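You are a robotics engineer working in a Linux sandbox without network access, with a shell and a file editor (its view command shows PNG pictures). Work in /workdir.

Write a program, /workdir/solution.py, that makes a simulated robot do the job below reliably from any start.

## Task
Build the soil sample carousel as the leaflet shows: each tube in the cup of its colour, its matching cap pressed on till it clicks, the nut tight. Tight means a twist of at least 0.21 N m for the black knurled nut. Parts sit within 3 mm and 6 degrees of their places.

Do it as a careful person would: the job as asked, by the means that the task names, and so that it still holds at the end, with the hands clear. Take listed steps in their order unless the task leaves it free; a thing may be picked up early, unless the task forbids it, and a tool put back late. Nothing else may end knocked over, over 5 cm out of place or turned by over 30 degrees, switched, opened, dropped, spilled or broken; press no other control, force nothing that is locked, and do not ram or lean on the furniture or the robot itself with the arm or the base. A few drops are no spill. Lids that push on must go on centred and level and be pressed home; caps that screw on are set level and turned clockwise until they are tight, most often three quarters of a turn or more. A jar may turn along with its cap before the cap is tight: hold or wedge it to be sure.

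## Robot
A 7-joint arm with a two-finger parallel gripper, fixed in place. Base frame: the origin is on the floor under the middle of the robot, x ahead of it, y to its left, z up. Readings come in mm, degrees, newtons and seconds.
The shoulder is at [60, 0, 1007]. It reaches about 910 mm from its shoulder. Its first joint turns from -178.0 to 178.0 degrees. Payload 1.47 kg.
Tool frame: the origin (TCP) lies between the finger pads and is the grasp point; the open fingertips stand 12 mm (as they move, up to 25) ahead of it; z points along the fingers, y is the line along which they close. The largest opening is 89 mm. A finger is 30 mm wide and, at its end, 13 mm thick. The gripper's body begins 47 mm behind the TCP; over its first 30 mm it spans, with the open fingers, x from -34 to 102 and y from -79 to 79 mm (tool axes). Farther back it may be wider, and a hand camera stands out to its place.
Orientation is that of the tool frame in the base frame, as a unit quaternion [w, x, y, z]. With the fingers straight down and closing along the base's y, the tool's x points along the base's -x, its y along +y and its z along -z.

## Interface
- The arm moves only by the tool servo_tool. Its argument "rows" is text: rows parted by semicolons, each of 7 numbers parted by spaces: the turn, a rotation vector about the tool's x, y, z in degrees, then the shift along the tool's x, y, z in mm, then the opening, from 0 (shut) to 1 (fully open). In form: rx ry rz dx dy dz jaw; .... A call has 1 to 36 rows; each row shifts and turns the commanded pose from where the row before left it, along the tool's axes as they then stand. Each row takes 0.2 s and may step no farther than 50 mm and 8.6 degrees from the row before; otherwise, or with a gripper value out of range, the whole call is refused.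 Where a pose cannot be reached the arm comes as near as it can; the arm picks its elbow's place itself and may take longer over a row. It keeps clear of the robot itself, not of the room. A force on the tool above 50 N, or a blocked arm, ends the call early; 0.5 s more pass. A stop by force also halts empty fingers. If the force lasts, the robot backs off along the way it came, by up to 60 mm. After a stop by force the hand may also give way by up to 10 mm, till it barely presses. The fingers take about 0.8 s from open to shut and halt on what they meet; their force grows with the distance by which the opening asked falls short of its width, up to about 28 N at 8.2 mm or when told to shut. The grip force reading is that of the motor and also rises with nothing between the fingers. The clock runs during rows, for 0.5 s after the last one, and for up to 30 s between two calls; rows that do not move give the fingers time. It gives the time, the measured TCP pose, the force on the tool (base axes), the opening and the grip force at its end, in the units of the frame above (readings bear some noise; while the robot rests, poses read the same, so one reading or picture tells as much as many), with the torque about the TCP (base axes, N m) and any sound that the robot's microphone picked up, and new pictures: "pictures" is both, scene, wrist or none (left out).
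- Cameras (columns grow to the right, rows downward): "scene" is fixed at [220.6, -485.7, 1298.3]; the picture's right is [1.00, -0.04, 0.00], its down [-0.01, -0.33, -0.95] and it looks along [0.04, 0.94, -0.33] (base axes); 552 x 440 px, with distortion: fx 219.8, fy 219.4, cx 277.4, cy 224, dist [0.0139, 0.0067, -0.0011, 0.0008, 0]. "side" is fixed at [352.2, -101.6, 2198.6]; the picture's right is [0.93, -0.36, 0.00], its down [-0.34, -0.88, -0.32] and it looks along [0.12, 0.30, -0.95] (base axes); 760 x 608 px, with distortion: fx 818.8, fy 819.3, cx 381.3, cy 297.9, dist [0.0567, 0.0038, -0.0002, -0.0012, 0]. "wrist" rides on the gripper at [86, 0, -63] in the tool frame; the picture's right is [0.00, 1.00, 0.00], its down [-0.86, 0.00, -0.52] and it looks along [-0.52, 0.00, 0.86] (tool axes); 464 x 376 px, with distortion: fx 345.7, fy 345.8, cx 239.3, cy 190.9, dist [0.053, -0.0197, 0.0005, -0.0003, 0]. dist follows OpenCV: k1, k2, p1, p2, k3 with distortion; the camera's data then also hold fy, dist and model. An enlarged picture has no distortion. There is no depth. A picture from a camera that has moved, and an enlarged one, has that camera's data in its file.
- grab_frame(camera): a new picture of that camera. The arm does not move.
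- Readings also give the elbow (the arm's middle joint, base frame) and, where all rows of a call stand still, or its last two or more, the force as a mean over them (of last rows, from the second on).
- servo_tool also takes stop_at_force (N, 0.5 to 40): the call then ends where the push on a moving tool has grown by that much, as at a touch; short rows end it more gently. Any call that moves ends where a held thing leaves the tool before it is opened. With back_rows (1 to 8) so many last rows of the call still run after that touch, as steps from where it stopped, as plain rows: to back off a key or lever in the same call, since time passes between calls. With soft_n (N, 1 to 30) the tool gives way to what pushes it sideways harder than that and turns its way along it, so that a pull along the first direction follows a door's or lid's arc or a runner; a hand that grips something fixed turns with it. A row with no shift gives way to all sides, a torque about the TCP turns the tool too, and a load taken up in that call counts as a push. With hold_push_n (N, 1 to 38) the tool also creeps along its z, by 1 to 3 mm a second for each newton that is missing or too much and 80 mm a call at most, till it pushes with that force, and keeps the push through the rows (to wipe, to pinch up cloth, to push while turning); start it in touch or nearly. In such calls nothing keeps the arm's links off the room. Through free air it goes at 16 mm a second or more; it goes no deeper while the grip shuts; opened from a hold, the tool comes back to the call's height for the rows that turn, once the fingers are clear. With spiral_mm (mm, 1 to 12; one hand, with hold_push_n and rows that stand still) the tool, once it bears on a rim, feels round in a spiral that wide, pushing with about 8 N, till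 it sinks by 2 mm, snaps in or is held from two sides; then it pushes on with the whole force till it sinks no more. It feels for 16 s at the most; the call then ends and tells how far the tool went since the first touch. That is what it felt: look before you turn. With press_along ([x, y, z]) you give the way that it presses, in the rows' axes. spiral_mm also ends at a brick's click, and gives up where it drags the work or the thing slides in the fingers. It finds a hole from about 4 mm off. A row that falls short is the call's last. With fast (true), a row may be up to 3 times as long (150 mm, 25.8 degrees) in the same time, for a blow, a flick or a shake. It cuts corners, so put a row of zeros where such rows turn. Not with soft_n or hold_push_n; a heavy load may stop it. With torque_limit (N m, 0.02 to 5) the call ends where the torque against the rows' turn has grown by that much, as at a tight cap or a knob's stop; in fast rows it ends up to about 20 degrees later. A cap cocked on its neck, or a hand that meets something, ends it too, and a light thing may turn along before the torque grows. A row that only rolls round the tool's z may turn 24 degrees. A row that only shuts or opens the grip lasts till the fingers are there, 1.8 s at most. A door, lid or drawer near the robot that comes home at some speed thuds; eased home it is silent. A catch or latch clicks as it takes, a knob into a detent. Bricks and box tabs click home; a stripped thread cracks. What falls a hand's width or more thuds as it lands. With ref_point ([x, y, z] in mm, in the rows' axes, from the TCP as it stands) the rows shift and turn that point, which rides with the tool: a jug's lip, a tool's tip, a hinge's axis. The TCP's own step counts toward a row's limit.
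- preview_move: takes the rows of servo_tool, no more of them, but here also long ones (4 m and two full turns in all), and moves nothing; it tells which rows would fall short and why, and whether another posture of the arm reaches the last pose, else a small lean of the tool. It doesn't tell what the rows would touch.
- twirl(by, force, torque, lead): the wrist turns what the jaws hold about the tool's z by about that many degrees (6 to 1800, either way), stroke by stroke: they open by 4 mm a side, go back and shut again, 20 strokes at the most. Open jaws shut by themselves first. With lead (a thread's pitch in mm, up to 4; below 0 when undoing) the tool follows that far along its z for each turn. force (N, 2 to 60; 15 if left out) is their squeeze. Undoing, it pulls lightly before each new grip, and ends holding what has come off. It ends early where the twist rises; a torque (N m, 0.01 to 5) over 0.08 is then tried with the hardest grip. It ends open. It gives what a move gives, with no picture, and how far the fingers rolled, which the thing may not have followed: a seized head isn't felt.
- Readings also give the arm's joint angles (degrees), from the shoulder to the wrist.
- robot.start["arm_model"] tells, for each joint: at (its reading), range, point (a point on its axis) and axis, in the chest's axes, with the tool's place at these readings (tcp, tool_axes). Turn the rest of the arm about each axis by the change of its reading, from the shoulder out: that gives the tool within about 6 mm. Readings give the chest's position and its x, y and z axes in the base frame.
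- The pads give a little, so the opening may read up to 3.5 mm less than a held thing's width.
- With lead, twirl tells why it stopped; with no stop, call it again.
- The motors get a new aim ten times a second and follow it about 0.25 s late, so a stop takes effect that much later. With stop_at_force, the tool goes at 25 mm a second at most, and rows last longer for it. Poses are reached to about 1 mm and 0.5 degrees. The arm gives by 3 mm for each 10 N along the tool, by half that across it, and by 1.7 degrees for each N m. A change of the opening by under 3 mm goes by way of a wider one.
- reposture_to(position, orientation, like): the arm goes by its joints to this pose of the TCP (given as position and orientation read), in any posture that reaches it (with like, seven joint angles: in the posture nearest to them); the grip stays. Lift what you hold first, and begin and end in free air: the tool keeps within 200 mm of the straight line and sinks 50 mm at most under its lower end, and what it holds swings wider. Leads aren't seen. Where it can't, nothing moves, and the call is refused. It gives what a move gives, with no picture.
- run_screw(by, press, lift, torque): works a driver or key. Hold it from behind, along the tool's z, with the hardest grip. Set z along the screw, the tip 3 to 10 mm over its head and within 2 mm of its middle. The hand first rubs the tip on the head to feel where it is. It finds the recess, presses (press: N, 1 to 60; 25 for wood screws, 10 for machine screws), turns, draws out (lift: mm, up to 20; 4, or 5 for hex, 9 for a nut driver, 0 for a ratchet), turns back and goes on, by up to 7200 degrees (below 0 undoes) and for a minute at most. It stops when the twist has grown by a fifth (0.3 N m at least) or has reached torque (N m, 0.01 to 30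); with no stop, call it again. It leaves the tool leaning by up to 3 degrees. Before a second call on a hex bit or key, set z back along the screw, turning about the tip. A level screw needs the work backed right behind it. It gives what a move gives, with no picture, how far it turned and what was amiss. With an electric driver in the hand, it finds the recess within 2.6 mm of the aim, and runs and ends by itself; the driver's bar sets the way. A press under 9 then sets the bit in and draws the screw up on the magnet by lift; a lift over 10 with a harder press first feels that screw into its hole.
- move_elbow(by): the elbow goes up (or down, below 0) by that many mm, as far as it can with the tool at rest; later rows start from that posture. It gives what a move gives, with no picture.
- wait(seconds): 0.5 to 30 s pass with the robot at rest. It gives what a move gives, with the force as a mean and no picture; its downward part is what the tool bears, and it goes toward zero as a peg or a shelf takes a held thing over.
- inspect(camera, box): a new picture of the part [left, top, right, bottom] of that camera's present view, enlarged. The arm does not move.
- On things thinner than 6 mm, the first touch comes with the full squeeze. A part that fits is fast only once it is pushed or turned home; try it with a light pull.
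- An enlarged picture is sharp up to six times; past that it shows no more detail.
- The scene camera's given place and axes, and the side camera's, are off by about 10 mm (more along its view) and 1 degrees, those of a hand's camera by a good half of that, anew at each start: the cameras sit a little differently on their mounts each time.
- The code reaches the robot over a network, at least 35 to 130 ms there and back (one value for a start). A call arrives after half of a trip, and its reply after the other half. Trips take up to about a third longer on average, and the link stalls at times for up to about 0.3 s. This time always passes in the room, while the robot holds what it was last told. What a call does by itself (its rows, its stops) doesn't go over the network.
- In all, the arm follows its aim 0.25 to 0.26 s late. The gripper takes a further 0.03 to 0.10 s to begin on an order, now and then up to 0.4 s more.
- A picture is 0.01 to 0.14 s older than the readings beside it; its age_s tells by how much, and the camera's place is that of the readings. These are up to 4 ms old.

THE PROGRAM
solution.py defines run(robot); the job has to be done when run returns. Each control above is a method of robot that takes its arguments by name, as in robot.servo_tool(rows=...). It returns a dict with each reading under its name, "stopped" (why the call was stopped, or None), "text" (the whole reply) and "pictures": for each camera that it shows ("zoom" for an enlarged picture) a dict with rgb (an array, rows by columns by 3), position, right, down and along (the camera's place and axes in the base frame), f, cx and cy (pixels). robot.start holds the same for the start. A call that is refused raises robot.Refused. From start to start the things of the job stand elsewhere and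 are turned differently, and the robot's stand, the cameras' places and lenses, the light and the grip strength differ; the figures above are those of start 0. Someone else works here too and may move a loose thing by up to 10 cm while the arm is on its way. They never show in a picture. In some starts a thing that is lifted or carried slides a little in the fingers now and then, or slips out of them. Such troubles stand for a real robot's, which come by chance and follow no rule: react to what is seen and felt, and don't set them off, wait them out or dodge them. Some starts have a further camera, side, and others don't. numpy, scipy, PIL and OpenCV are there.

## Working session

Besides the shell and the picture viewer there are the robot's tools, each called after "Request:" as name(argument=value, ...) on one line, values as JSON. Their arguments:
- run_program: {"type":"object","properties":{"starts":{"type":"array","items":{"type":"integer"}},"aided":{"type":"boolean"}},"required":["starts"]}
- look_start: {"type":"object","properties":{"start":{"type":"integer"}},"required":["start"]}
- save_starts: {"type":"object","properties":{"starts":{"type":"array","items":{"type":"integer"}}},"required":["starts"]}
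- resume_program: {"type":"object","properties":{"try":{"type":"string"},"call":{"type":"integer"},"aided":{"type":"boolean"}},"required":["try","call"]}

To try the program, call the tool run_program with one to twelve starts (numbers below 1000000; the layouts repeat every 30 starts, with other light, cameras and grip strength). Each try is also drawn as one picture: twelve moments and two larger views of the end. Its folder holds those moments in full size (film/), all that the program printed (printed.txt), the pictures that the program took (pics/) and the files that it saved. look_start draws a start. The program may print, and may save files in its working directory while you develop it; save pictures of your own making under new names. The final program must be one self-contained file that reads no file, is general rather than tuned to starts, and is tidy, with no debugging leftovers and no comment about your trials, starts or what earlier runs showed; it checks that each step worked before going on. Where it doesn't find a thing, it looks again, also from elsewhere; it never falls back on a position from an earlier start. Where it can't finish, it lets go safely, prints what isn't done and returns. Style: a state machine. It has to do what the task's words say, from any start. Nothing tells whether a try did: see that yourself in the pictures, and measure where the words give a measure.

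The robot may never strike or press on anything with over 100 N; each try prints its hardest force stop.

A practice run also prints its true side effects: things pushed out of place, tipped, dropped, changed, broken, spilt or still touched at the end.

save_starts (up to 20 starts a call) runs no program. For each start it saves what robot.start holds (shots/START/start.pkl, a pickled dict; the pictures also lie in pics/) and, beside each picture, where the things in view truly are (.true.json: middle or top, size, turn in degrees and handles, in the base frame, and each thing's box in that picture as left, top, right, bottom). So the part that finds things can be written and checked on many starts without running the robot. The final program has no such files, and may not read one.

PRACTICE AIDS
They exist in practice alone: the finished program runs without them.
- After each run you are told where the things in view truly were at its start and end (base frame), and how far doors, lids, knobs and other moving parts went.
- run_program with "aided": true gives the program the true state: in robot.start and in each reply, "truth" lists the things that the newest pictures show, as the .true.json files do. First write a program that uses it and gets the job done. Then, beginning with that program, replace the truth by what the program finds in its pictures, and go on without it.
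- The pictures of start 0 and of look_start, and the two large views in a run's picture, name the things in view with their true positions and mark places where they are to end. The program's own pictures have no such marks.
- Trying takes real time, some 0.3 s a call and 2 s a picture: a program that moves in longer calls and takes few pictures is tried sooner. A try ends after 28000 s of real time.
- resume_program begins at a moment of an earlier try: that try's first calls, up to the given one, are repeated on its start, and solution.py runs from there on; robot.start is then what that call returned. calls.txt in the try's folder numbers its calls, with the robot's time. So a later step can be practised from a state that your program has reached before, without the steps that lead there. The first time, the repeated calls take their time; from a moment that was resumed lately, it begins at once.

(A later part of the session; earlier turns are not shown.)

Request:
run_program(starts=[2,6,15,18,19,30,31,34,37,38,40,42], aided=true)

```text
start 2: the program ran to its end; ended at 2513 s after 1548 calls; force stops 0; side effects: none; picture: runs/017_start2/film.png
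truly, at the start (base frame, mm): brass collar middle [599.0, 186.0, 744.0], turned -72.0 degrees; white cup plate middle [368.0, 629.0, 762.0], turned -69.0 degrees; grey guide plate middle [708.0, 275.0, 761.0], turned 54.0 degrees; orange star keeper middle [770.0, 64.0, 750.0], turned 77.0 degrees; red sample tube middle [486.0, 347.0, 783.0], turned 166.0 degrees; yellow sample tube middle [612.0, 388.0, 783.0], turned 27.0 degrees; green sample tube middle [330.0, 475.0, 777.0], turned 75.0 degrees; blue sample tube middle [221.0, 700.0, 777.0], turned 165.0 degrees; purple sample tube middle [375.0, 286.0, 777.0], turned 23.0 degrees; red tube cap middle [426.0, 227.0, 747.0], turned -141.0 degrees; yellow tube cap middle [541.0, 156.0, 747.0], turned 50.0 degrees; green tube cap middle [557.0, 236.0, 747.0], turned -96.0 degrees; blue tube cap middle [660.0, 122.0, 747.0], turned -43.0 degrees; purple tube cap middle [457.0, 459.0, 747.0], turned -132.0 degrees; black knurled nut middle [561.0, 498.0, 750.0], turned -60.0 degrees
truly, at the end (base frame, mm): brass collar middle [537.0, 368.0, 796.0], turned 96.0 degrees; white cup plate middle [538.0, 368.0, 823.0], turned -45.0 degrees; grey guide plate middle [538.0, 368.0, 866.0], turned -45.0 degrees; orange star keeper middle [534.0, 365.0, 897.0], turned -45.0 degrees; red sample tube middle [505.0, 335.0, 842.0], turned -155.0 degrees; yellow sample tube middle [559.0, 326.0, 842.0], turned 53.0 degrees; green sample tube middle [583.0, 375.0, 842.0], turned -96.0 degrees; blue sample tube middle [545.0, 414.0, 842.0], turned 155.0 degrees; purple sample tube middle [496.0, 389.0, 842.0], turned -12.0 degrees; red tube cap middle [505.0, 335.0, 879.0], turned -121.0 degrees; yellow tube cap middle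 [559.0, 326.0, 879.0], turned -75.0 degrees; green tube cap middle [583.0, 375.0, 879.0], turned 145.0 degrees; blue tube cap middle [545.0, 414.0, 879.0], turned 15.0 degrees; purple tube cap middle [496.0, 389.0, 879.0], turned 142.0 degrees; black knurled nut middle [537.0, 368.0, 917.0], turned -89.0 degrees; carousel leaflet middle [764.0, 585.0, 873.0], turned -36.0 degrees
set_down: the purple cap slipped out of the fingers
carry: the collar slipped out of the fingers
the cup plate is no longer where it was
set_down: the collar slipped out of the fingers
carry: the cup plate slipped out of the fingers
the yellow tube is no longer where it was
the red tube is no longer where it was
the green tube is no longer where it was
set_down: the yellow tube slipped out of the fingers
the cup plate is no longer where it was
grasp: the cup plate slipped out of the fingers
carry: the guide plate slipped out of the fingers
carry: the blue tube slipped out of the fingers
carry: the yellow cap slipped out of the fingers
carry: the star slipped out of the fingers
insert: the star stops 3 mm short of its place
The carousel is built.

start 6: the program ran to its end; ended at 797 s after 502 calls; force stops 0; side effects: none; picture: runs/017_start6/film.png
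truly, at the start (base frame, mm): brass collar middle [623.0, 17.0, 744.0], turned -58.0 degrees; white cup plate middle [316.0, 510.0, 762.0], turned -46.0 degrees; grey guide plate middle [621.0, 287.0, 761.0], turned -51.0 degrees; orange star keeper middle [660.0, 112.0, 750.0], turned -60.0 degrees; red sample tube middle [348.0, 329.0, 753.0], turned -134.0 degrees; yellow sample tube middle [454.0, 521.0, 777.0], turned 29.0 degrees; green sample tube middle [363.0, 383.0, 777.0], turned 75.0 degrees; blue sample tube middle [351.0, 660.0, 777.0], turned -61.0 degrees; purple sample tube middle [413.0, 298.0, 777.0], turned 147.0 degrees; red tube cap middle [515.0, 113.0, 747.0], turned 13.0 degrees; yellow tube cap middle [459.0, 228.0, 747.0], turned 51.0 degrees; green tube cap middle [734.0, 191.0, 747.0], turned 95.0 degrees; blue tube cap middle [377.0, 243.0, 747.0], turned -7.0 degrees; purple tube cap middle [514.0, 248.0, 747.0], turned -48.0 degrees; black knurled nut middle [505.0, 473.0, 750.0], turned 149.0 degrees
truly, at the end (base frame, mm): 
set_down: the nut slipped out of the fingers
giving up: the nut has been tried too often
Not done: collar, cup plate, guide plate, yellow tube, green tube, blue tube, purple tube, red tube, yellow cap, green cap, blue cap, purple cap, red cap, star, nut

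start 15: the program ran to its end; ended at 1882 s after 1167 calls; force stops 0; side effects: none; picture: runs/017_start15/film.png
truly, at the start (base frame, mm): brass collar middle [305.0, 492.0, 744.0], turned -140.0 degrees; white cup plate middle [360.0, 591.0, 762.0], turned 120.0 degrees; grey guide plate middle [658.0, 304.0, 761.0], turned -45.0 degrees; orange star keeper middle [721.0, 99.0, 750.0], turned -169.0 degrees; red sample tube middle [97.0, 639.0, 777.0], turned -9.0 degrees; yellow sample tube middle [420.0, 391.0, 783.0], turned -85.0 degrees; green sample tube middle [188.0, 727.0, 777.0], turned -41.0 degrees; blue sample tube middle [452.0, 288.0, 753.0], turned -46.0 degrees; purple sample tube middle [255.0, 372.0, 777.0], turned -36.0 degrees; red tube cap middle [400.0, 302.0, 747.0], turned -105.0 degrees; yellow tube cap middle [555.0, 177.0, 747.0], turned 129.0 degrees; green tube cap middle [842.0, 300.0, 747.0], turned -90.0 degrees; blue tube cap middle [328.0, 319.0, 747.0], turned 8.0 degrees; purple tube cap middle [423.0, 482.0, 747.0], turned -102.0 degrees; black knurled nut middle [475.0, 242.0, 750.0], turned -122.0 degrees
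truly, at the end (base frame, mm): brass collar middle [502.0, 403.0, 796.0], turned -24.0 degrees; white cup plate middle [502.0, 403.0, 823.0], turned -45.0 degrees; grey guide plate middle [502.0, 403.0, 866.0], turned -45.0 degrees; orange star keeper middle [499.0, 400.0, 897.0], turned -45.0 degrees; red sample tube middle [470.0, 370.0, 842.0], turned -20.0 degrees; yellow sample tube middle [523.0, 362.0, 842.0], turned 145.0 degrees; green sample tube middle [547.0, 410.0, 842.0], turned 29.0 degrees; blue sample tube middle [510.0, 449.0, 842.0], turned -164.0 degrees; purple sample tube middle [461.0, 424.0, 842.0], turned -35.0 degrees; red tube cap middle [470.0, 370.0, 879.0], turned -178.0 degrees; yellow tube cap middle [523.0, 362.0, 879.0], turned 179.0 degrees; green tube cap middle [547.0, 410.0, 879.0], turned -173.0 degrees; blue tube cap middle [510.0, 449.0, 879.0], turned -52.0 degrees; purple tube cap middle [461.0, 424.0, 879.0], turned 152.0 degrees; black knurled nut middle [502.0, 403.0, 917.0], turned -139.0 degrees; carousel leaflet middle [754.0, 589.0, 873.0], turned -34.0 degrees
grasp: the fingers did not get down to the purple cap
the yellow tube is no longer where it was
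set_down: the spot is not free
set_down: the yellow tube slipped out of the fingers
the purple cap is no longer where it was
set_down: the spot is not free
approach: the collar is not where it was
carry: the collar slipped out of the fingers
carry: the cup plate slipped out of the fingers
carry: the guide plate slipped out of the fingers
approach: the purple tube is not where it was
set_down: the green cap slipped out of the fingers
carry: the red cap slipped out of the fingers
carry: the nut slipped out of the fingers
The carousel is built.

start 18: the program ran to its end; ended at 1352 s after 990 calls; force stops 0; side effects: none; picture: runs/017_start18/film.png
truly, at the start (base frame, mm): brass collar middle [558.0, 251.0, 744.0], turned 44.0 degrees; white cup plate middle [364.0, 618.0, 762.0], turned 136.0 degrees; grey guide plate middle [655.0, 353.0, 761.0], turned 88.0 degrees; orange star keeper middle [825.0, 217.0, 750.0], turned 136.0 degrees; red sample tube middle [349.0, 480.0, 753.0], turned -32.0 degrees; yellow sample tube middle [450.0, 503.0, 777.0], turned -88.0 degrees; green sample tube middle [257.0, 580.0, 777.0], turned 0.0 degrees; blue sample tube middle [286.0, 533.0, 777.0], turned -26.0 degrees; purple sample tube middle [563.0, 558.0, 777.0], turned 68.0 degrees; red tube cap middle [464.0, 233.0, 747.0], turned 133.0 degrees; yellow tube cap middle [537.0, 495.0, 747.0], turned 129.0 degrees; green tube cap middle [614.0, 155.0, 747.0], turned 180.0 degrees; blue tube cap middle [374.0, 336.0, 747.0], turned 69.0 degrees; purple tube cap middle [413.0, 460.0, 747.0], turned 152.0 degrees; black knurled nut middle [724.0, 178.0, 750.0], turned 104.0 degrees
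truly, at the end (base frame, mm): brass collar middle [502.0, 403.0, 796.0], turned 52.0 degrees; white cup plate middle [433.0, 539.0, 765.0], turned 100.0 degrees; grey guide plate middle [655.0, 353.0, 761.0], turned 88.0 degrees; orange star keeper middle [825.0, 217.0, 750.0], turned 136.0 degrees; red sample tube middle [648.0, 82.0, 777.0], turned -35.0 degrees; yellow sample tube middle [509.0, 644.0, 753.0], turned 42.0 degrees; green sample tube middle [257.0, 580.0, 777.0], turned 0.0 degrees; blue sample tube middle [286.0, 533.0, 777.0], turned -26.0 degrees; purple sample tube middle [528.0, 179.0, 777.0], turned 91.0 degrees; red tube cap middle [464.0, 233.0, 747.0], turned 133.0 degrees; yellow tube cap middle [345.0, 491.0, 747.0], turned 25.0 degrees; green tube cap middle [614.0, 155.0, 747.0], turned 180.0 degrees; blue tube cap middle [374.0, 336.0, 747.0], turned 69.0 degrees; purple tube cap middle [641.0, 229.0, 747.0], turned 166.0 degrees; black knurled nut middle [724.0, 178.0, 750.0], turned 104.0 degrees
grasp: the purple tube slipped out of the fingers
set_down: the spot is not free
set_down: the purple cap slipped out of the fingers
the purple tube is no longer where it was
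carry: the cup plate slipped out of the fingers
the yellow tube is no longer where it was
giving up: a part cannot be found or taken
Not done: cup plate, guide plate, yellow tube, green tube, blue tube, purple tube, red tube, yellow cap, green cap, blue cap, purple cap, red cap, star, nut

start 19: the program ran to its end; ended at 2074 s after 1465 calls; force stops 0; side effects: none; picture: runs/017_start19/film.png
truly, at the start (base frame, mm): brass collar middle [353.0, 528.0, 744.0], turned -179.0 degrees; white cup plate middle [319.0, 707.0, 762.0], turned 124.0 degrees; grey guide plate middle [638.0, 357.0, 761.0], turned -46.0 degrees; orange star keeper middle [717.0, 199.0, 750.0], turned -17.0 degrees; red sample tube middle [537.0, 575.0, 777.0], turned -16.0 degrees; yellow sample tube middle [598.0, 462.0, 777.0], turned 127.0 degrees; green sample tube middle [210.0, 752.0, 777.0], turned -140.0 degrees; blue sample tube middle [271.0, 582.0, 777.0], turned 121.0 degrees; purple sample tube middle [37.0, 624.0, 777.0], turned 13.0 degrees; red tube cap middle [334.0, 377.0, 747.0], turned -43.0 degrees; yellow tube cap middle [445.0, 235.0, 747.0], turned 29.0 degrees; green tube cap middle [392.0, 352.0, 747.0], turned 99.0 degrees; blue tube cap middle [464.0, 304.0, 747.0], turned 91.0 degrees; purple tube cap middle [384.0, 277.0, 747.0], turned -132.0 degrees; black knurled nut middle [552.0, 242.0, 750.0], turned 176.0 degrees
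truly, at the end (base frame, mm): brass collar middle [467.0, 438.0, 796.0], turned 148.0 degrees; white cup plate middle [467.0, 438.0, 823.0], turned -46.0 degrees; grey guide plate middle [467.0, 438.0, 866.0], turned -46.0 degrees; orange star keeper middle [717.0, 199.0, 750.0], turned -17.0 degrees; red sample tube middle [434.0, 406.0, 842.0], turned -57.0 degrees; yellow sample tube middle [487.0, 396.0, 842.0], turned 50.0 degrees; green sample tube middle [512.0, 444.0, 842.0], turned 60.0 degrees; blue sample tube middle [475.0, 483.0, 842.0], turned -26.0 degrees; purple sample tube middle [425.0, 460.0, 842.0], turned 47.0 degrees; red tube cap middle [484.0, 421.0, 867.0], turned -163.0 degrees; yellow tube cap middle [487.0, 396.0, 879.0], turned 67.0 degrees; green tube cap middle [512.0, 444.0, 879.0], turned 108.0 degrees; blue tube cap middle [475.0, 483.0, 879.0], turned 108.0 degrees; purple tube cap middle [425.0, 460.0, 879.0], turned -153.0 degrees; black knurled nut middle [552.0, 242.0, 750.0], turned 176.0 degrees
set_down: the cup plate slipped out of the fingers
carry: the blue tube slipped out of the fingers
carry: the purple tube slipped out of the fingers
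the red cap is no longer where it was
set_down: a move ended early (None)
set_down: the red cap slipped out of the fingers
the red cap is no longer where it was
carry: the blue cap slipped out of the fingers
the yellow tube is no longer where it was
the red cap is no longer where it was
the red cap is no longer where it was
approach: the yellow tube is not where it was
there is no way to go on with the red cap
there is no way to go on with the red cap
there is no way to go on with the red cap
giving up: a part cannot be found or taken
Not done: red cap, star, nut

start 30: the program ran to its end; ended at 1732 s after 1090 calls; force stops 0; side effects: none; picture: runs/017_start30/film.png
truly, at the start (base frame, mm): brass collar middle [499.0, 246.0, 744.0], turned -73.0 degrees; white cup plate middle [386.0, 595.0, 762.0], turned -112.0 degrees; grey guide plate middle [694.0, 337.0, 761.0], turned -124.0 degrees; orange star keeper middle [853.0, 243.0, 750.0], turned -142.0 degrees; red sample tube middle [403.0, 271.0, 777.0], turned -142.0 degrees; yellow sample tube middle [520.0, 358.0, 783.0], turned 5.0 degrees; green sample tube middle [248.0, 646.0, 777.0], turned -167.0 degrees; blue sample tube middle [213.0, 610.0, 777.0], turned -71.0 degrees; purple sample tube middle [385.0, 344.0, 777.0], turned 92.0 degrees; red tube cap middle [545.0, 559.0, 747.0], turned -15.0 degrees; yellow tube cap middle [646.0, 467.0, 747.0], turned -116.0 degrees; green tube cap middle [708.0, 33.0, 747.0], turned -120.0 degrees; blue tube cap middle [615.0, 235.0, 747.0], turned 176.0 degrees; purple tube cap middle [563.0, 299.0, 747.0], turned -3.0 degrees; black knurled nut middle [555.0, 139.0, 750.0], turned 157.0 degrees
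truly, at the end (base frame, mm): brass collar middle [502.0, 403.0, 796.0], turned -73.0 degrees; white cup plate middle [502.0, 403.0, 823.0], turned -45.0 degrees; grey guide plate middle [502.0, 403.0, 866.0], turned -45.0 degrees; orange star keeper middle [499.0, 400.0, 897.0], turned -46.0 degrees; red sample tube middle [470.0, 370.0, 842.0], turned -152.0 degrees; yellow sample tube middle [523.0, 363.0, 842.0], turned -8.0 degrees; green sample tube middle [547.0, 411.0, 842.0], turned -12.0 degrees; blue sample tube middle [510.0, 449.0, 842.0], turned -172.0 degrees; purple sample tube middle [461.0, 424.0, 842.0], turned 61.0 degrees; red tube cap middle [470.0, 370.0, 879.0], turned -166.0 degrees; yellow tube cap middle [523.0, 363.0, 879.0], turned 135.0 degrees; green tube cap middle [547.0, 411.0, 879.0], turned 11.0 degrees; blue tube cap middle [510.0, 449.0, 879.0], turned -133.0 degrees; purple tube cap middle [461.0, 424.0, 879.0], turned 155.0 degrees; black knurled nut middle [502.0, 403.0, 917.0], turned 179.0 degrees; carousel leaflet middle [771.0, 589.0, 873.0], turned -38.0 degrees
set_down: the yellow tube slipped out of the fingers
set_down: the guide plate slipped out of the fingers
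set_down: the purple cap slipped out of the fingers
carry: the green tube slipped out of the fingers
carry: the star slipped out of the fingers
the yellow tube is no longer where it was
carry: the nut slipped out of the fingers
The carousel is built.

start 31: the program ran to its end; ended at 1440 s after 1046 calls; force stops 0; side effects: none; picture: runs/017_start31/film.png
truly, at the start (base frame, mm): brass collar middle [442.0, 269.0, 744.0], turned 173.0 degrees; white cup plate middle [229.0, 636.0, 762.0], turned -80.0 degrees; grey guide plate middle [583.0, 295.0, 761.0], turned 134.0 degrees; orange star keeper middle [607.0, 47.0, 750.0], turned 19.0 degrees; red sample tube middle [216.0, 457.0, 777.0], turned 53.0 degrees; yellow sample tube middle [477.0, 415.0, 777.0], turned -152.0 degrees; green sample tube middle [238.0, 388.0, 777.0], turned -179.0 degrees; blue sample tube middle [324.0, 279.0, 777.0], turned -9.0 degrees; purple sample tube middle [316.0, 475.0, 777.0], turned 52.0 degrees; red tube cap middle [391.0, 234.0, 747.0], turned -94.0 degrees; yellow tube cap middle [449.0, 160.0, 747.0], turned -8.0 degrees; green tube cap middle [519.0, 117.0, 747.0], turned -100.0 degrees; blue tube cap middle [381.0, 521.0, 747.0], turned -158.0 degrees; purple tube cap middle [240.0, 295.0, 747.0], turned -88.0 degrees; black knurled nut middle [662.0, 144.0, 750.0], turned 111.0 degrees
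truly, at the end (base frame, mm): brass collar middle [396.0, 368.0, 796.0], turned 177.0 degrees; white cup plate middle [396.0, 368.0, 823.0], turned -45.0 degrees; grey guide plate middle [396.0, 367.0, 866.0], turned -45.0 degrees; orange star keeper middle [607.0, 47.0, 750.0], turned 19.0 degrees; red sample tube middle [216.0, 457.0, 777.0], turned 53.0 degrees; yellow sample tube middle [416.0, 327.0, 842.0], turned -97.0 degrees; green sample tube middle [441.0, 375.0, 842.0], turned 141.0 degrees; blue sample tube middle [396.0, 426.0, 759.0], turned -109.0 degrees; purple sample tube middle [257.0, 524.0, 777.0], turned 87.0 degrees; red tube cap middle [391.0, 234.0, 747.0], turned -94.0 degrees; yellow tube cap middle [449.0, 160.0, 747.0], turned -8.0 degrees; green tube cap middle [519.0, 117.0, 747.0], turned -100.0 degrees; blue tube cap middle [381.0, 521.0, 747.0], turned -158.0 degrees; purple tube cap middle [240.0, 295.0, 747.0], turned -88.0 degrees; black knurled nut middle [662.0, 144.0, 750.0], turned 111.0 degrees
carry: the collar slipped out of the fingers
carry: the yellow tube slipped out of the fingers
carry: the blue tube slipped out of the fingers
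the purple tube is no longer where it was
there is no way to go on with the blue tube
there is no way to go on with the blue tube
there is no way to go on with the blue tube
there is no way to go on with the blue tube
giving up: a part cannot be found or taken
Not done: blue tube, purple tube, red tube, yellow cap, green cap, blue cap, purple cap, red cap, star, nut

start 34: the program ran to its end; ended at 1680 s after 1046 calls; force stops 0; side effects: none; picture: runs/017_start34/film.png
truly, at the start (base frame, mm): brass collar middle [632.0, 77.0, 744.0], turned 159.0 degrees; white cup plate middle [402.0, 618.0, 762.0], turned 124.0 degrees; grey guide plate middle [639.0, 378.0, 761.0], turned 98.0 degrees; orange star keeper middle [686.0, 171.0, 750.0], turned -40.0 degrees; red sample tube middle [14.0, 648.0, 777.0], turned 1.0 degrees; yellow sample tube middle [359.0, 478.0, 777.0], turned -76.0 degrees; green sample tube middle [104.0, 685.0, 777.0], turned -64.0 degrees; blue sample tube middle [228.0, 595.0, 777.0], turned 22.0 degrees; purple sample tube middle [327.0, 785.0, 777.0], turned 81.0 degrees; red tube cap middle [345.0, 339.0, 747.0], turned -130.0 degrees; yellow tube cap middle [558.0, 225.0, 747.0], turned -44.0 degrees; green tube cap middle [789.0, 230.0, 747.0], turned -155.0 degrees; blue tube cap middle [256.0, 531.0, 747.0], turned -56.0 degrees; purple tube cap middle [432.0, 300.0, 747.0], turned 24.0 degrees; black knurled nut middle [468.0, 222.0, 750.0], turned -44.0 degrees
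truly, at the end (base frame, mm): brass collar middle [467.0, 438.0, 796.0], turned -126.0 degrees; white cup plate middle [467.0, 438.0, 823.0], turned -45.0 degrees; grey guide plate middle [467.0, 439.0, 866.0], turned -45.0 degrees; orange star keeper middle [463.0, 436.0, 897.0], turned -45.0 degrees; red sample tube middle [434.0, 406.0, 842.0], turned -65.0 degrees; yellow sample tube middle [488.0, 397.0, 842.0], turned 44.0 degrees; green sample tube middle [513.0, 445.0, 842.0], turned 125.0 degrees; blue sample tube middle [475.0, 483.0, 842.0], turned -79.0 degrees; purple sample tube middle [426.0, 459.0, 842.0], turned -27.0 degrees; red tube cap middle [434.0, 406.0, 879.0], turned 128.0 degrees; yellow tube cap middle [488.0, 397.0, 879.0], turned 6.0 degrees; green tube cap middle [513.0, 445.0, 879.0], turned -155.0 degrees; blue tube cap middle [475.0, 483.0, 879.0], turned 24.0 degrees; purple tube cap middle [426.0, 459.0, 879.0], turned -75.0 degrees; black knurled nut middle [504.0, 283.0, 750.0], turned -48.0 degrees
grasp: the fingers did not close on the collar
carry: the collar slipped out of the fingers
carry: the red tube slipped out of the fingers
carry: the star slipped out of the fingers
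carry: the nut slipped out of the fingers
giving up: the nut has been tried too often
Not done: nut

start 37: the program ran to its end; ended at 1215 s after 906 calls; force stops 0; side effects: none; picture: runs/017_start37/film.png
truly, at the start (base frame, mm): brass collar middle [492.0, 252.0, 744.0], turned -105.0 degrees; white cup plate middle [338.0, 608.0, 762.0], turned -109.0 degrees; grey guide plate middle [597.0, 309.0, 761.0], turned 138.0 degrees; orange star keeper middle [653.0, 115.0, 750.0], turned 31.0 degrees; red sample tube middle [182.0, 690.0, 777.0], turned -22.0 degrees; yellow sample tube middle [356.0, 254.0, 777.0], turned -69.0 degrees; green sample tube middle [205.0, 544.0, 777.0], turned -18.0 degrees; blue sample tube middle [323.0, 313.0, 777.0], turned 111.0 degrees; purple sample tube middle [306.0, 415.0, 777.0], turned 57.0 degrees; red tube cap middle [572.0, 437.0, 747.0], turned -115.0 degrees; yellow tube cap middle [422.0, 231.0, 747.0], turned 133.0 degrees; green tube cap middle [760.0, 245.0, 747.0], turned 153.0 degrees; blue tube cap middle [448.0, 294.0, 747.0], turned 61.0 degrees; purple tube cap middle [465.0, 156.0, 747.0], turned 96.0 degrees; black knurled nut middle [517.0, 120.0, 750.0], turned 32.0 degrees
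truly, at the end (base frame, mm): brass collar middle [432.0, 403.0, 796.0], turned -122.0 degrees; white cup plate middle [-72.0, 709.0, 762.0], turned 13.0 degrees; grey guide plate middle [597.0, 309.0, 761.0], turned 138.0 degrees; orange star keeper middle [653.0, 115.0, 750.0], turned 31.0 degrees; red sample tube middle [183.0, 731.0, 753.0], turned 4.0 degrees; yellow sample tube middle [356.0, 254.0, 777.0], turned -69.0 degrees; green sample tube middle [205.0, 544.0, 777.0], turned -18.0 degrees; blue sample tube middle [323.0, 313.0, 777.0], turned 111.0 degrees; purple sample tube middle [306.0, 415.0, 777.0], turned 57.0 degrees; red tube cap middle [572.0, 437.0, 747.0], turned -115.0 degrees; yellow tube cap middle [422.0, 231.0, 747.0], turned 133.0 degrees; green tube cap middle [760.0, 245.0, 747.0], turned 153.0 degrees; blue tube cap middle [560.0, 187.0, 747.0], turned 2.0 degrees; purple tube cap middle [465.0, 156.0, 747.0], turned 96.0 degrees; black knurled nut middle [517.0, 120.0, 750.0], turned 32.0 degrees
carry: the collar slipped out of the fingers
carry: the cup plate slipped out of the fingers
the red tube is no longer where it was
giving up: a part cannot be found or taken
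Not done: cup plate, guide plate, yellow tube, green tube, blue tube, purple tube, red tube, yellow cap, green cap, blue cap, purple cap, red cap, star, nut

start 38: the program ran to its end; ended at 1539 s after 1044 calls; force stops 0; side effects: none; picture: runs/017_start38/film.png
truly, at the start (base frame, mm): brass collar middle [646.0, 70.0, 744.0], turned 34.0 degrees; white cup plate middle [444.0, 432.0, 762.0], turned 47.0 degrees; grey guide plate middle [713.0, 256.0, 761.0], turned 133.0 degrees; orange star keeper middle [810.0, 28.0, 750.0], turned -28.0 degrees; red sample tube middle [551.0, 251.0, 783.0], turned 133.0 degrees; yellow sample tube middle [332.0, 390.0, 777.0], turned 12.0 degrees; green sample tube middle [294.0, 469.0, 777.0], turned -94.0 degrees; blue sample tube middle [604.0, 351.0, 777.0], turned -6.0 degrees; purple sample tube middle [428.0, 269.0, 753.0], turned -124.0 degrees; red tube cap middle [352.0, 233.0, 747.0], turned -110.0 degrees; yellow tube cap middle [598.0, 21.0, 747.0], turned -141.0 degrees; green tube cap middle [547.0, 59.0, 747.0], turned -69.0 degrees; blue tube cap middle [465.0, 168.0, 747.0], turned -40.0 degrees; purple tube cap middle [652.0, 166.0, 747.0], turned 107.0 degrees; black knurled nut middle [628.0, -21.0, 750.0], turned 138.0 degrees
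truly, at the end (base frame, mm): brass collar middle [538.0, 297.0, 796.0], turned 47.0 degrees; white cup plate middle [538.0, 297.0, 823.0], turned -45.0 degrees; grey guide plate middle [538.0, 297.0, 866.0], turned -46.0 degrees; orange star keeper middle [534.0, 294.0, 897.0], turned -45.0 degrees; red sample tube middle [504.0, 264.0, 842.0], turned 152.0 degrees; yellow sample tube middle [558.0, 256.0, 842.0], turned 142.0 degrees; green sample tube middle [583.0, 303.0, 842.0], turned -124.0 degrees; blue sample tube middle [545.0, 342.0, 842.0], turned 51.0 degrees; purple sample tube middle [496.0, 318.0, 842.0], turned 155.0 degrees; red tube cap middle [504.0, 264.0, 879.0], turned -101.0 degrees; yellow tube cap middle [558.0, 256.0, 879.0], turned -123.0 degrees; green tube cap middle [583.0, 303.0, 879.0], turned -37.0 degrees; blue tube cap middle [545.0, 342.0, 879.0], turned 169.0 degrees; purple tube cap middle [496.0, 318.0, 879.0], turned 18.0 degrees; black knurled nut middle [917.0, 32.0, 750.0], turned 127.0 degrees
set_down: the blue tube slipped out of the fingers
carry: the yellow tube slipped out of the fingers
grasp: the fingers did not close on the green cap
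carry: the green cap slipped out of the fingers
carry: the star slipped out of the fingers
carry: the nut slipped out of the fingers
approach: there is no clear way
approach: there is no clear way
approach: there is no clear way
approach: there is no clear way
approach: there is no clear way
approach: there is no clear way
approach: there is no clear way
approach: there is no clear way
approach: there is no clear way
approach: there is no clear way
approach: there is no clear way
approach: there is no clear way
approach: there is no clear way
approach: there is no clear way
giving up: the nut has been tried too often
Not done: nut

start 40: the program ran to its end; ended at 1179 s after 883 calls; force stops 0; side effects: none; picture: runs/017_start40/film.png
truly, at the start (base frame, mm): brass collar middle [408.0, 321.0, 744.0], turned -154.0 degrees; white cup plate middle [345.0, 642.0, 762.0], turned 170.0 degrees; grey guide plate middle [630.0, 289.0, 761.0], turned -125.0 degrees; orange star keeper middle [781.0, 79.0, 750.0], turned -48.0 degrees; red sample tube middle [110.0, 622.0, 777.0], turned -142.0 degrees; yellow sample tube middle [200.0, 460.0, 777.0], turned -139.0 degrees; green sample tube middle [134.0, 526.0, 777.0], turned -107.0 degrees; blue sample tube middle [488.0, 529.0, 777.0], turned -153.0 degrees; purple sample tube middle [404.0, 473.0, 777.0], turned -23.0 degrees; red tube cap middle [492.0, 241.0, 747.0], turned -59.0 degrees; yellow tube cap middle [527.0, 182.0, 747.0], turned -97.0 degrees; green tube cap middle [675.0, 112.0, 747.0], turned -71.0 degrees; blue tube cap middle [328.0, 316.0, 747.0], turned 54.0 degrees; purple tube cap middle [465.0, 584.0, 747.0], turned -134.0 degrees; black knurled nut middle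 [697.0, 184.0, 750.0], turned 108.0 degrees
truly, at the end (base frame, mm): brass collar middle [502.0, 404.0, 796.0], turned -179.0 degrees; white cup plate middle [502.0, 403.0, 823.0], turned -45.0 degrees; grey guide plate middle [502.0, 403.0, 866.0], turned -44.0 degrees; orange star keeper middle [781.0, 79.0, 750.0], turned -48.0 degrees; red sample tube middle [110.0, 622.0, 777.0], turned -142.0 degrees; yellow sample tube middle [523.0, 363.0, 842.0], turned -19.0 degrees; green sample tube middle [570.0, 479.0, 756.0], turned -58.0 degrees; blue sample tube middle [488.0, 529.0, 777.0], turned -153.0 degrees; purple sample tube middle [404.0, 473.0, 777.0], turned -23.0 degrees; red tube cap middle [492.0, 241.0, 747.0], turned -59.0 degrees; yellow tube cap middle [527.0, 182.0, 747.0], turned -97.0 degrees; green tube cap middle [675.0, 112.0, 747.0], turned -71.0 degrees; blue tube cap middle [328.0, 316.0, 747.0], turned 54.0 degrees; purple tube cap middle [465.0, 584.0, 747.0], turned -134.0 degrees; black knurled nut middle [697.0, 184.0, 750.0], turned 108.0 degrees
carry: the green tube slipped out of the fingers
there is no way to go on with the green tube
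there is no way to go on with the green tube
there is no way to go on with the green tube
there is no way to go on with the green tube
there is no way to go on with the green tube
there is no way to go on with the green tube
there is no way to go on with the green tube
giving up: a part cannot be found or taken
Not done: green tube, blue tube, purple tube, red tube, yellow cap, green cap, blue cap, purple cap, red cap, star, nut

start 42: the program ran to its end; ended at 1434 s after 1008 calls; force stops 0; side effects: none; picture: runs/017_start42/film.png
truly, at the start (base frame, mm): brass collar middle [430.0, 630.0, 744.0], turned 28.0 degrees; white cup plate middle [293.0, 588.0, 762.0], turned 141.0 degrees; grey guide plate middle [585.0, 363.0, 761.0], turned -33.0 degrees; orange star keeper middle [711.0, 234.0, 750.0], turned 85.0 degrees; red sample tube middle [-11.0, 705.0, 777.0], turned 152.0 degrees; yellow sample tube middle [379.0, 510.0, 783.0], turned 45.0 degrees; green sample tube middle [341.0, 715.0, 777.0], turned -149.0 degrees; blue sample tube middle [347.0, 304.0, 777.0], turned -108.0 degrees; purple sample tube middle [47.0, 688.0, 777.0], turned 0.0 degrees; red tube cap middle [512.0, 270.0, 747.0], turned -57.0 degrees; yellow tube cap middle [433.0, 254.0, 747.0], turned -171.0 degrees; green tube cap middle [446.0, 344.0, 747.0], turned -45.0 degrees; blue tube cap middle [139.0, 504.0, 747.0], turned -31.0 degrees; purple tube cap middle [600.0, 165.0, 747.0], turned 97.0 degrees; black knurled nut middle [320.0, 382.0, 750.0], turned 47.0 degrees
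truly, at the end (base frame, mm): brass collar middle [431.0, 473.0, 796.0], turned -43.0 degrees; white cup plate middle [432.0, 473.0, 823.0], turned -48.0 degrees; grey guide plate middle [432.0, 474.0, 866.0], turned -48.0 degrees; orange star keeper middle [711.0, 234.0, 750.0], turned 85.0 degrees; red sample tube middle [398.0, 443.0, 842.0], turned -111.0 degrees; yellow sample tube middle [451.0, 431.0, 843.0], turned 43.0 degrees; green sample tube middle [477.0, 478.0, 842.0], turned 146.0 degrees; blue sample tube middle [441.0, 518.0, 842.0], turned -111.0 degrees; purple sample tube middle [392.0, 497.0, 842.0], turned -77.0 degrees; red tube cap middle [512.0, 270.0, 747.0], turned -57.0 degrees; yellow tube cap middle [450.0, 435.0, 883.0], turned -141.0 degrees; green tube cap middle [625.0, 528.0, 747.0], turned 37.0 degrees; blue tube cap middle [139.0, 504.0, 747.0], turned -31.0 degrees; purple tube cap middle [600.0, 165.0, 747.0], turned 97.0 degrees; black knurled nut middle [320.0, 382.0, 750.0], turned 47.0 degrees; carousel leaflet middle [631.0, 695.0, 873.0], turned -44.0 degrees
carry: the cup plate slipped out of the fingers
carry: the blue tube slipped out of the fingers
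carry: the purple tube slipped out of the fingers
there is no way to go on with the purple tube
there is no way to go on with the purple tube
carry: the green cap slipped out of the fingers
grasp: the fingers did not get down to the green cap
grasp: the fingers did not get down to the green cap
grasp: the fingers did not get down to the green cap
search: there is no clear way
search: there is no clear way
search: there is no clear way
search: there is no clear way
search: there is no clear way
search: there is no clear way
search: there is no clear way
search: there is no clear way
search: there is no clear way
search: there is no clear way
search: there is no clear way
search: there is no clear way
search: there is no clear way
search: there is no clear way
search: there is no clear way
search: there is no clear way
search: there is no clear way
search: there is no clear way
search: there is no clear way
search: there is no clear way
search: there is no clear way
search: there is no clear way
search: there is no clear way
search: there is no clear way
search: there is no clear way
search: there is no clear way
search: there is no clear way
search: there is no clear way
search: there is no clear way
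search: there is no clear way
search: there is no clear way
search: there is no clear way
search: there is no clear way
search: there is no clear way
giving up: too much has gone wrong
Not done: green cap, blue cap, purple cap, red cap, star, nut
```

```bash
cd /workdir; cat > dev/tr.sh <<'E'
#!/bin/sh
# tr.sh RUN PATTERN [after] [before]: part of a trace
grep -m1 -A${3:-14} -B${4:-0} -e "$2" /workdir/runs/$1/trace.txt | grep -v -e ' recover ' -e 'cpu0.0 $' | sed -e 's/  */ /g' -e 's/ cpu[0-9.]*//' -e 's/\.0\([],]\)/\1/g' -e 's/, /,/g' -e 's/mark9.0 //' | cut -c1-150
E
chmod +x dev/tr.sh; dev/tr.sh 017_start6 'INJECT drop nut' 22; echo; dev/tr.sh 017_start34 'INJECT drop nut' 20; echo; dev/tr.sh 017_start38 'INJECT drop nut' 12; echo; dev/tr.sh 017_start42 'INJECT drop green cap' 42; grep -h SWING runs/017*/trace.txt | tr -s ' ' | head -20
```

```text
 INJECT drop nut [519,384,920,-162,-10]
 HEARD thud
 297 c204 v46 set_down nut !! Trouble('the nut slipped out of the fingers')
 FIND nut ([580,391,750],180) truth ([580,391,750],180)
 330 c230 v46 search nut 
 330 c230 v50 choose purple cap pick [514,248,767,170,0] m12.5 spot [536,188] slant 0 h70
 sight e0.97 c0.98 n66 moved [0.1,-0.2,0] lean 0 err [-0.3,-0.1,0.3] 0
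 344 c237 v50 approach purple cap 
 354 c242 v51 grasp purple cap op 31.6 f28
 hold ok=True e1.00 c0.98 d[-0.07,-0.02,-0.05] rot[0,-0,0] err [0,0.4,-0.1] tilt 0
 369 c251 v51 set_down purple cap 
 369 c251 v52 choose nut pick [580,391,767,210,0] m9.6 spot [328,308] slant 180 h210
 sight e0.87 c0.91 n104 moved [-0,-0.2,0] lean 180 err [0.2,-0.2,0.2] 0
 384 c259 v52 approach nut 
 394 c264 v53 grasp nut op 31.6 f28
 hold ok=True e0.79 c0.97 d[-0.98,-0.01,-0.11] rot[-0,0.1,0.1] err [0,-0.4,0.2] tilt 180
 410 c274 v53 set_down nut 
 410 c274 v54 choose nut pick [328,308,767,210,0] m11.9 spot [328,308] slant 180 h210
 sight e0.86 c0.96 n104 moved [0.8,1.4,0.4] lean 180 err [-0.2,0.4,0.2] 0
 420 c279 v54 approach nut 
 430 c284 v55 grasp nut op 31.6 f27

 INJECT drop nut [468,250,859,82,-0]
1179 c786 v108 carry nut !! Trouble('the nut slipped out of the fingers')
 FIND nut ([487,303,750],180) truth ([487,303,750],180)
1198 c803 v108 search nut 
1198 c803 v111 choose nut pick [487,303,767,100,0] m11.2 spot [504,284] slant 180 h80
 sight e0.80 c0.97 n104 moved [-0.1,0.3,0] lean 180 err [0,0.6,-0.3] 0
1217 c810 v111 approach nut 
1228 c815 v112 grasp nut op 32.3 f28
 hold ok=True e0.82 c0.75 d[-0.16,-0.02,-0.05] rot[0,0,0] err [0.3,0.4,-0.8] tilt 180
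1239 c822 v112 set_down nut 
1239 c822 v113 choose nut pick [504,284,766,80,0] m12.5 spot [504,284] slant 180 h80
 sight e0.77 c0.96 n104 moved [-0.6,-0.1,0.4] lean 180 err [0.4,-0.2,-0.3] 0
1252 c827 v113 approach nut 
1262 c832 v114 grasp nut op 32.0 f29
 hold ok=True e0.88 c0.75 d[-0.37,-0.01,-0.05] rot[0,0.1,0] err [0.6,0.5,-0.2] tilt 180
1273 c840 v114 set_down nut 
1273 c840 v115 choose nut pick [504,284,766,80,0] m12.5 spot [504,284] slant 180 h80
 sight e0.80 c0.96 n104 moved [0,-0.4,0.4] lean 180 err [0,0.5,-0.3] 0
1284 c844 v115 approach nut 

 INJECT drop nut [567,192,998,90,0]
 HEARD thud
1360 c907 v120 carry nut !! Trouble('the nut slipped out of the fingers')
 FIND nut None truth ([917,32,750],0)
1390 c931 v120 search nut 
1508 c1029 v124 survey nut 
1508 c1029 v154 take_stock nut missing [] clutter 1411
1508 c1029 v154 choose nut pick [909,32,771,180,-42] m11.0 spot [680,12] slant 0 h100
1508 c1029 v154 approach nut !! Trouble('there is no clear way')

 INJECT drop green cap [467,438,980,-198,-0]
1207 c842 v156 carry green cap !! Trouble('the green cap slipped out of the fingers')
 FIND green cap ([632,527,747],0) truth ([632,527,747],0)
1240 c869 v156 search green cap 
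1240 c869 v160 choose green cap pick [625,515,768,240,-58] m0.6 spot [544,388] slant 0 h310
 sight e1.00 c0.98 n60 moved [-0.6,-1,0] lean 0 err [-0.3,-0.7,0.2] 0
1252 c876 v160 approach green cap 
1260 c879 v161 grasp green cap op 42.0 f0 !! Trouble('the fingers did not get down to the green cap')
 HEARD pop
 SWING True [566,416,953,240,-55] strayed [-57,17,65,3,-43,-24,20]
 SWING True [532,515,953,189,-55] strayed [22,30,-29,-46,228,-82,-211]
 SWING True [636,420,953,266,-55] strayed [-51,44,85,2,-114,-13,62]
 FIND green cap ([625,528,747],0) truth ([625,528,747],0)
1293 c897 v161 search green cap 
1293 c897 v164 choose green cap pick [627,531,771,240,-20] m0.5 spot [544,388] slant 0 h280
 sight e0.91 c0.98 n65 moved [0,-0.2,0] lean 0 err [0.4,0,0.2] 0
1304 c904 v164 approach green cap 
1312 c907 v165 grasp green cap op 42.2 f0 !! Trouble('the fingers did not get down to the green cap')
 SWING True [560,418,953,240,-55] strayed [-56,17,66,-1,-19,-23,-1]
 SWING True [525,517,953,189,-55] strayed [22,31,-32,-48,231,-83,-213]
 SWING True [630,422,953,266,-55] strayed [-53,46,85,3,-117,-13,65]
 FIND green cap ([625,528,747],0) truth ([625,528,747],0)
1342 c925 v165 search green cap 
1342 c925 v168 choose green cap pick [626,531,771,60,20] m0.4 spot [544,388] slant 0 h140
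 sight e0.99 c0.98 n67 moved [0.1,-0.3,0] lean 0 err [0.2,0.1,0.2] 0
1365 c936 v168 approach green cap 
1372 c939 v169 grasp green cap op 41.8 f0 !! Trouble('the fingers did not get down to the green cap')
1375 c941 v169 search green cap !! Trouble('there is no clear way')
1377 c943 v169 search green cap !! Trouble('there is no clear way')
1379 c945 v169 search green cap !! Trouble('there is no clear way')
 SWING True [302.0, 316.0, 991.0, 195.0, -23.0] strayed [-53.0, -14.0, 48.0, -0.0, 42.0, 0.0, -33.0]
 SWING True [344.0, 364.0, 860.0, 230.0, -36.0] strayed [-4.0, 4.0, -7.0, -21.0, -119.0, 6.0, 111.0]
 SWING True [348.0, 364.0, 860.0, 288.0, -20.0] strayed [95.0, -36.0, -96.0, 0.0, -57.0, -2.0, 41.0]
 SWING True [489.0, 462.0, 1065.0, 229.0, -55.0] strayed [-75.0, 13.0, 73.0, -7.0, -70.0, 8.0, 57.0]
 SWING True [429.0, 569.0, 1065.0, 168.0, -55.0] strayed [31.0, 9.0, -52.0, 3.0, 33.0, -14.0, -13.0]
 SWING False [352.0, 416.0, 1038.0, 236.0, -58.0] strayed [-19.0, 2.0, 28.0, -19.0, 117.0, 12.0, -108.0]
 SWING False [328.0, 493.0, 1038.0, 179.0, -58.0] strayed [-149.0, -58.0, 127.0, -43.0, 223.0, -132.0, -207.0]
 SWING False [325.0, 502.0, 1038.0, 171.0, -58.0] strayed [-169.0, -78.0, 137.0, -70.0, 221.0, -162.0, -208.0]
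 SWING False [434.0, 425.0, 1039.0, 220.0, -58.0] strayed [-83.0, -7.0, 95.0, -20.0, 159.0, -3.0, -143.0]
 SWING True [465.0, 401.0, 1039.0, 234.0, -58.0] strayed [-50.0, -2.0, 52.0, -11.0, 61.0, 12.0, -55.0]
 SWING True [333.0, 371.0, 929.0, 190.0, -47.0] strayed [-75.0, -24.0, 71.0, 5.0, 46.0, -24.0, -31.0]
 SWING True [339.0, 372.0, 907.0, 226.0, -39.0] strayed [1.0, 2.0, -11.0, -9.0, -67.0, 5.0, 58.0]
 SWING True [341.0, 369.0, 907.0, 282.0, -23.0] strayed [64.0, -5.0, -64.0, 1.0, -12.0, -3.0, 9.0]
 SWING True [116.0, 612.0, 861.0, 219.0, -44.0] strayed [49.0, 14.0, -56.0, 5.0, 45.0, -21.0, -26.0]
 SWING False [-44.0, 574.0, 1018.0, 200.0, -55.0] strayed [-7.0, 0.0, 9.0, -0.0, -3.0, 2.0, 1.0]
 SWING True [258.0, 420.0, 1115.0, 326.0, -18.0] strayed [60.0, -3.0, -56.0, 0.0, -5.0, -1.0, 4.0]
 SWING True [222.0, 541.0, 907.0, 284.0, -30.0] strayed [-71.0, 21.0, 73.0, 0.0, -60.0, -3.0, 42.0]
 SWING True [346.0, 551.0, 980.0, 291.0, -55.0] strayed [-26.0, 30.0, 29.0, -38.0, -211.0, -99.0, 197.0]
 SWING True [216.0, 635.0, 980.0, 209.0, -55.0] strayed [25.0, 33.0, -36.0, -46.0, 225.0, -97.0, -208.0]
 SWING False [337.0, 499.0, 899.0, 213.0, -53.0] strayed [56.0, 21.0, -42.0, -3.0, 172.0, -47.0, -143.0]
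```

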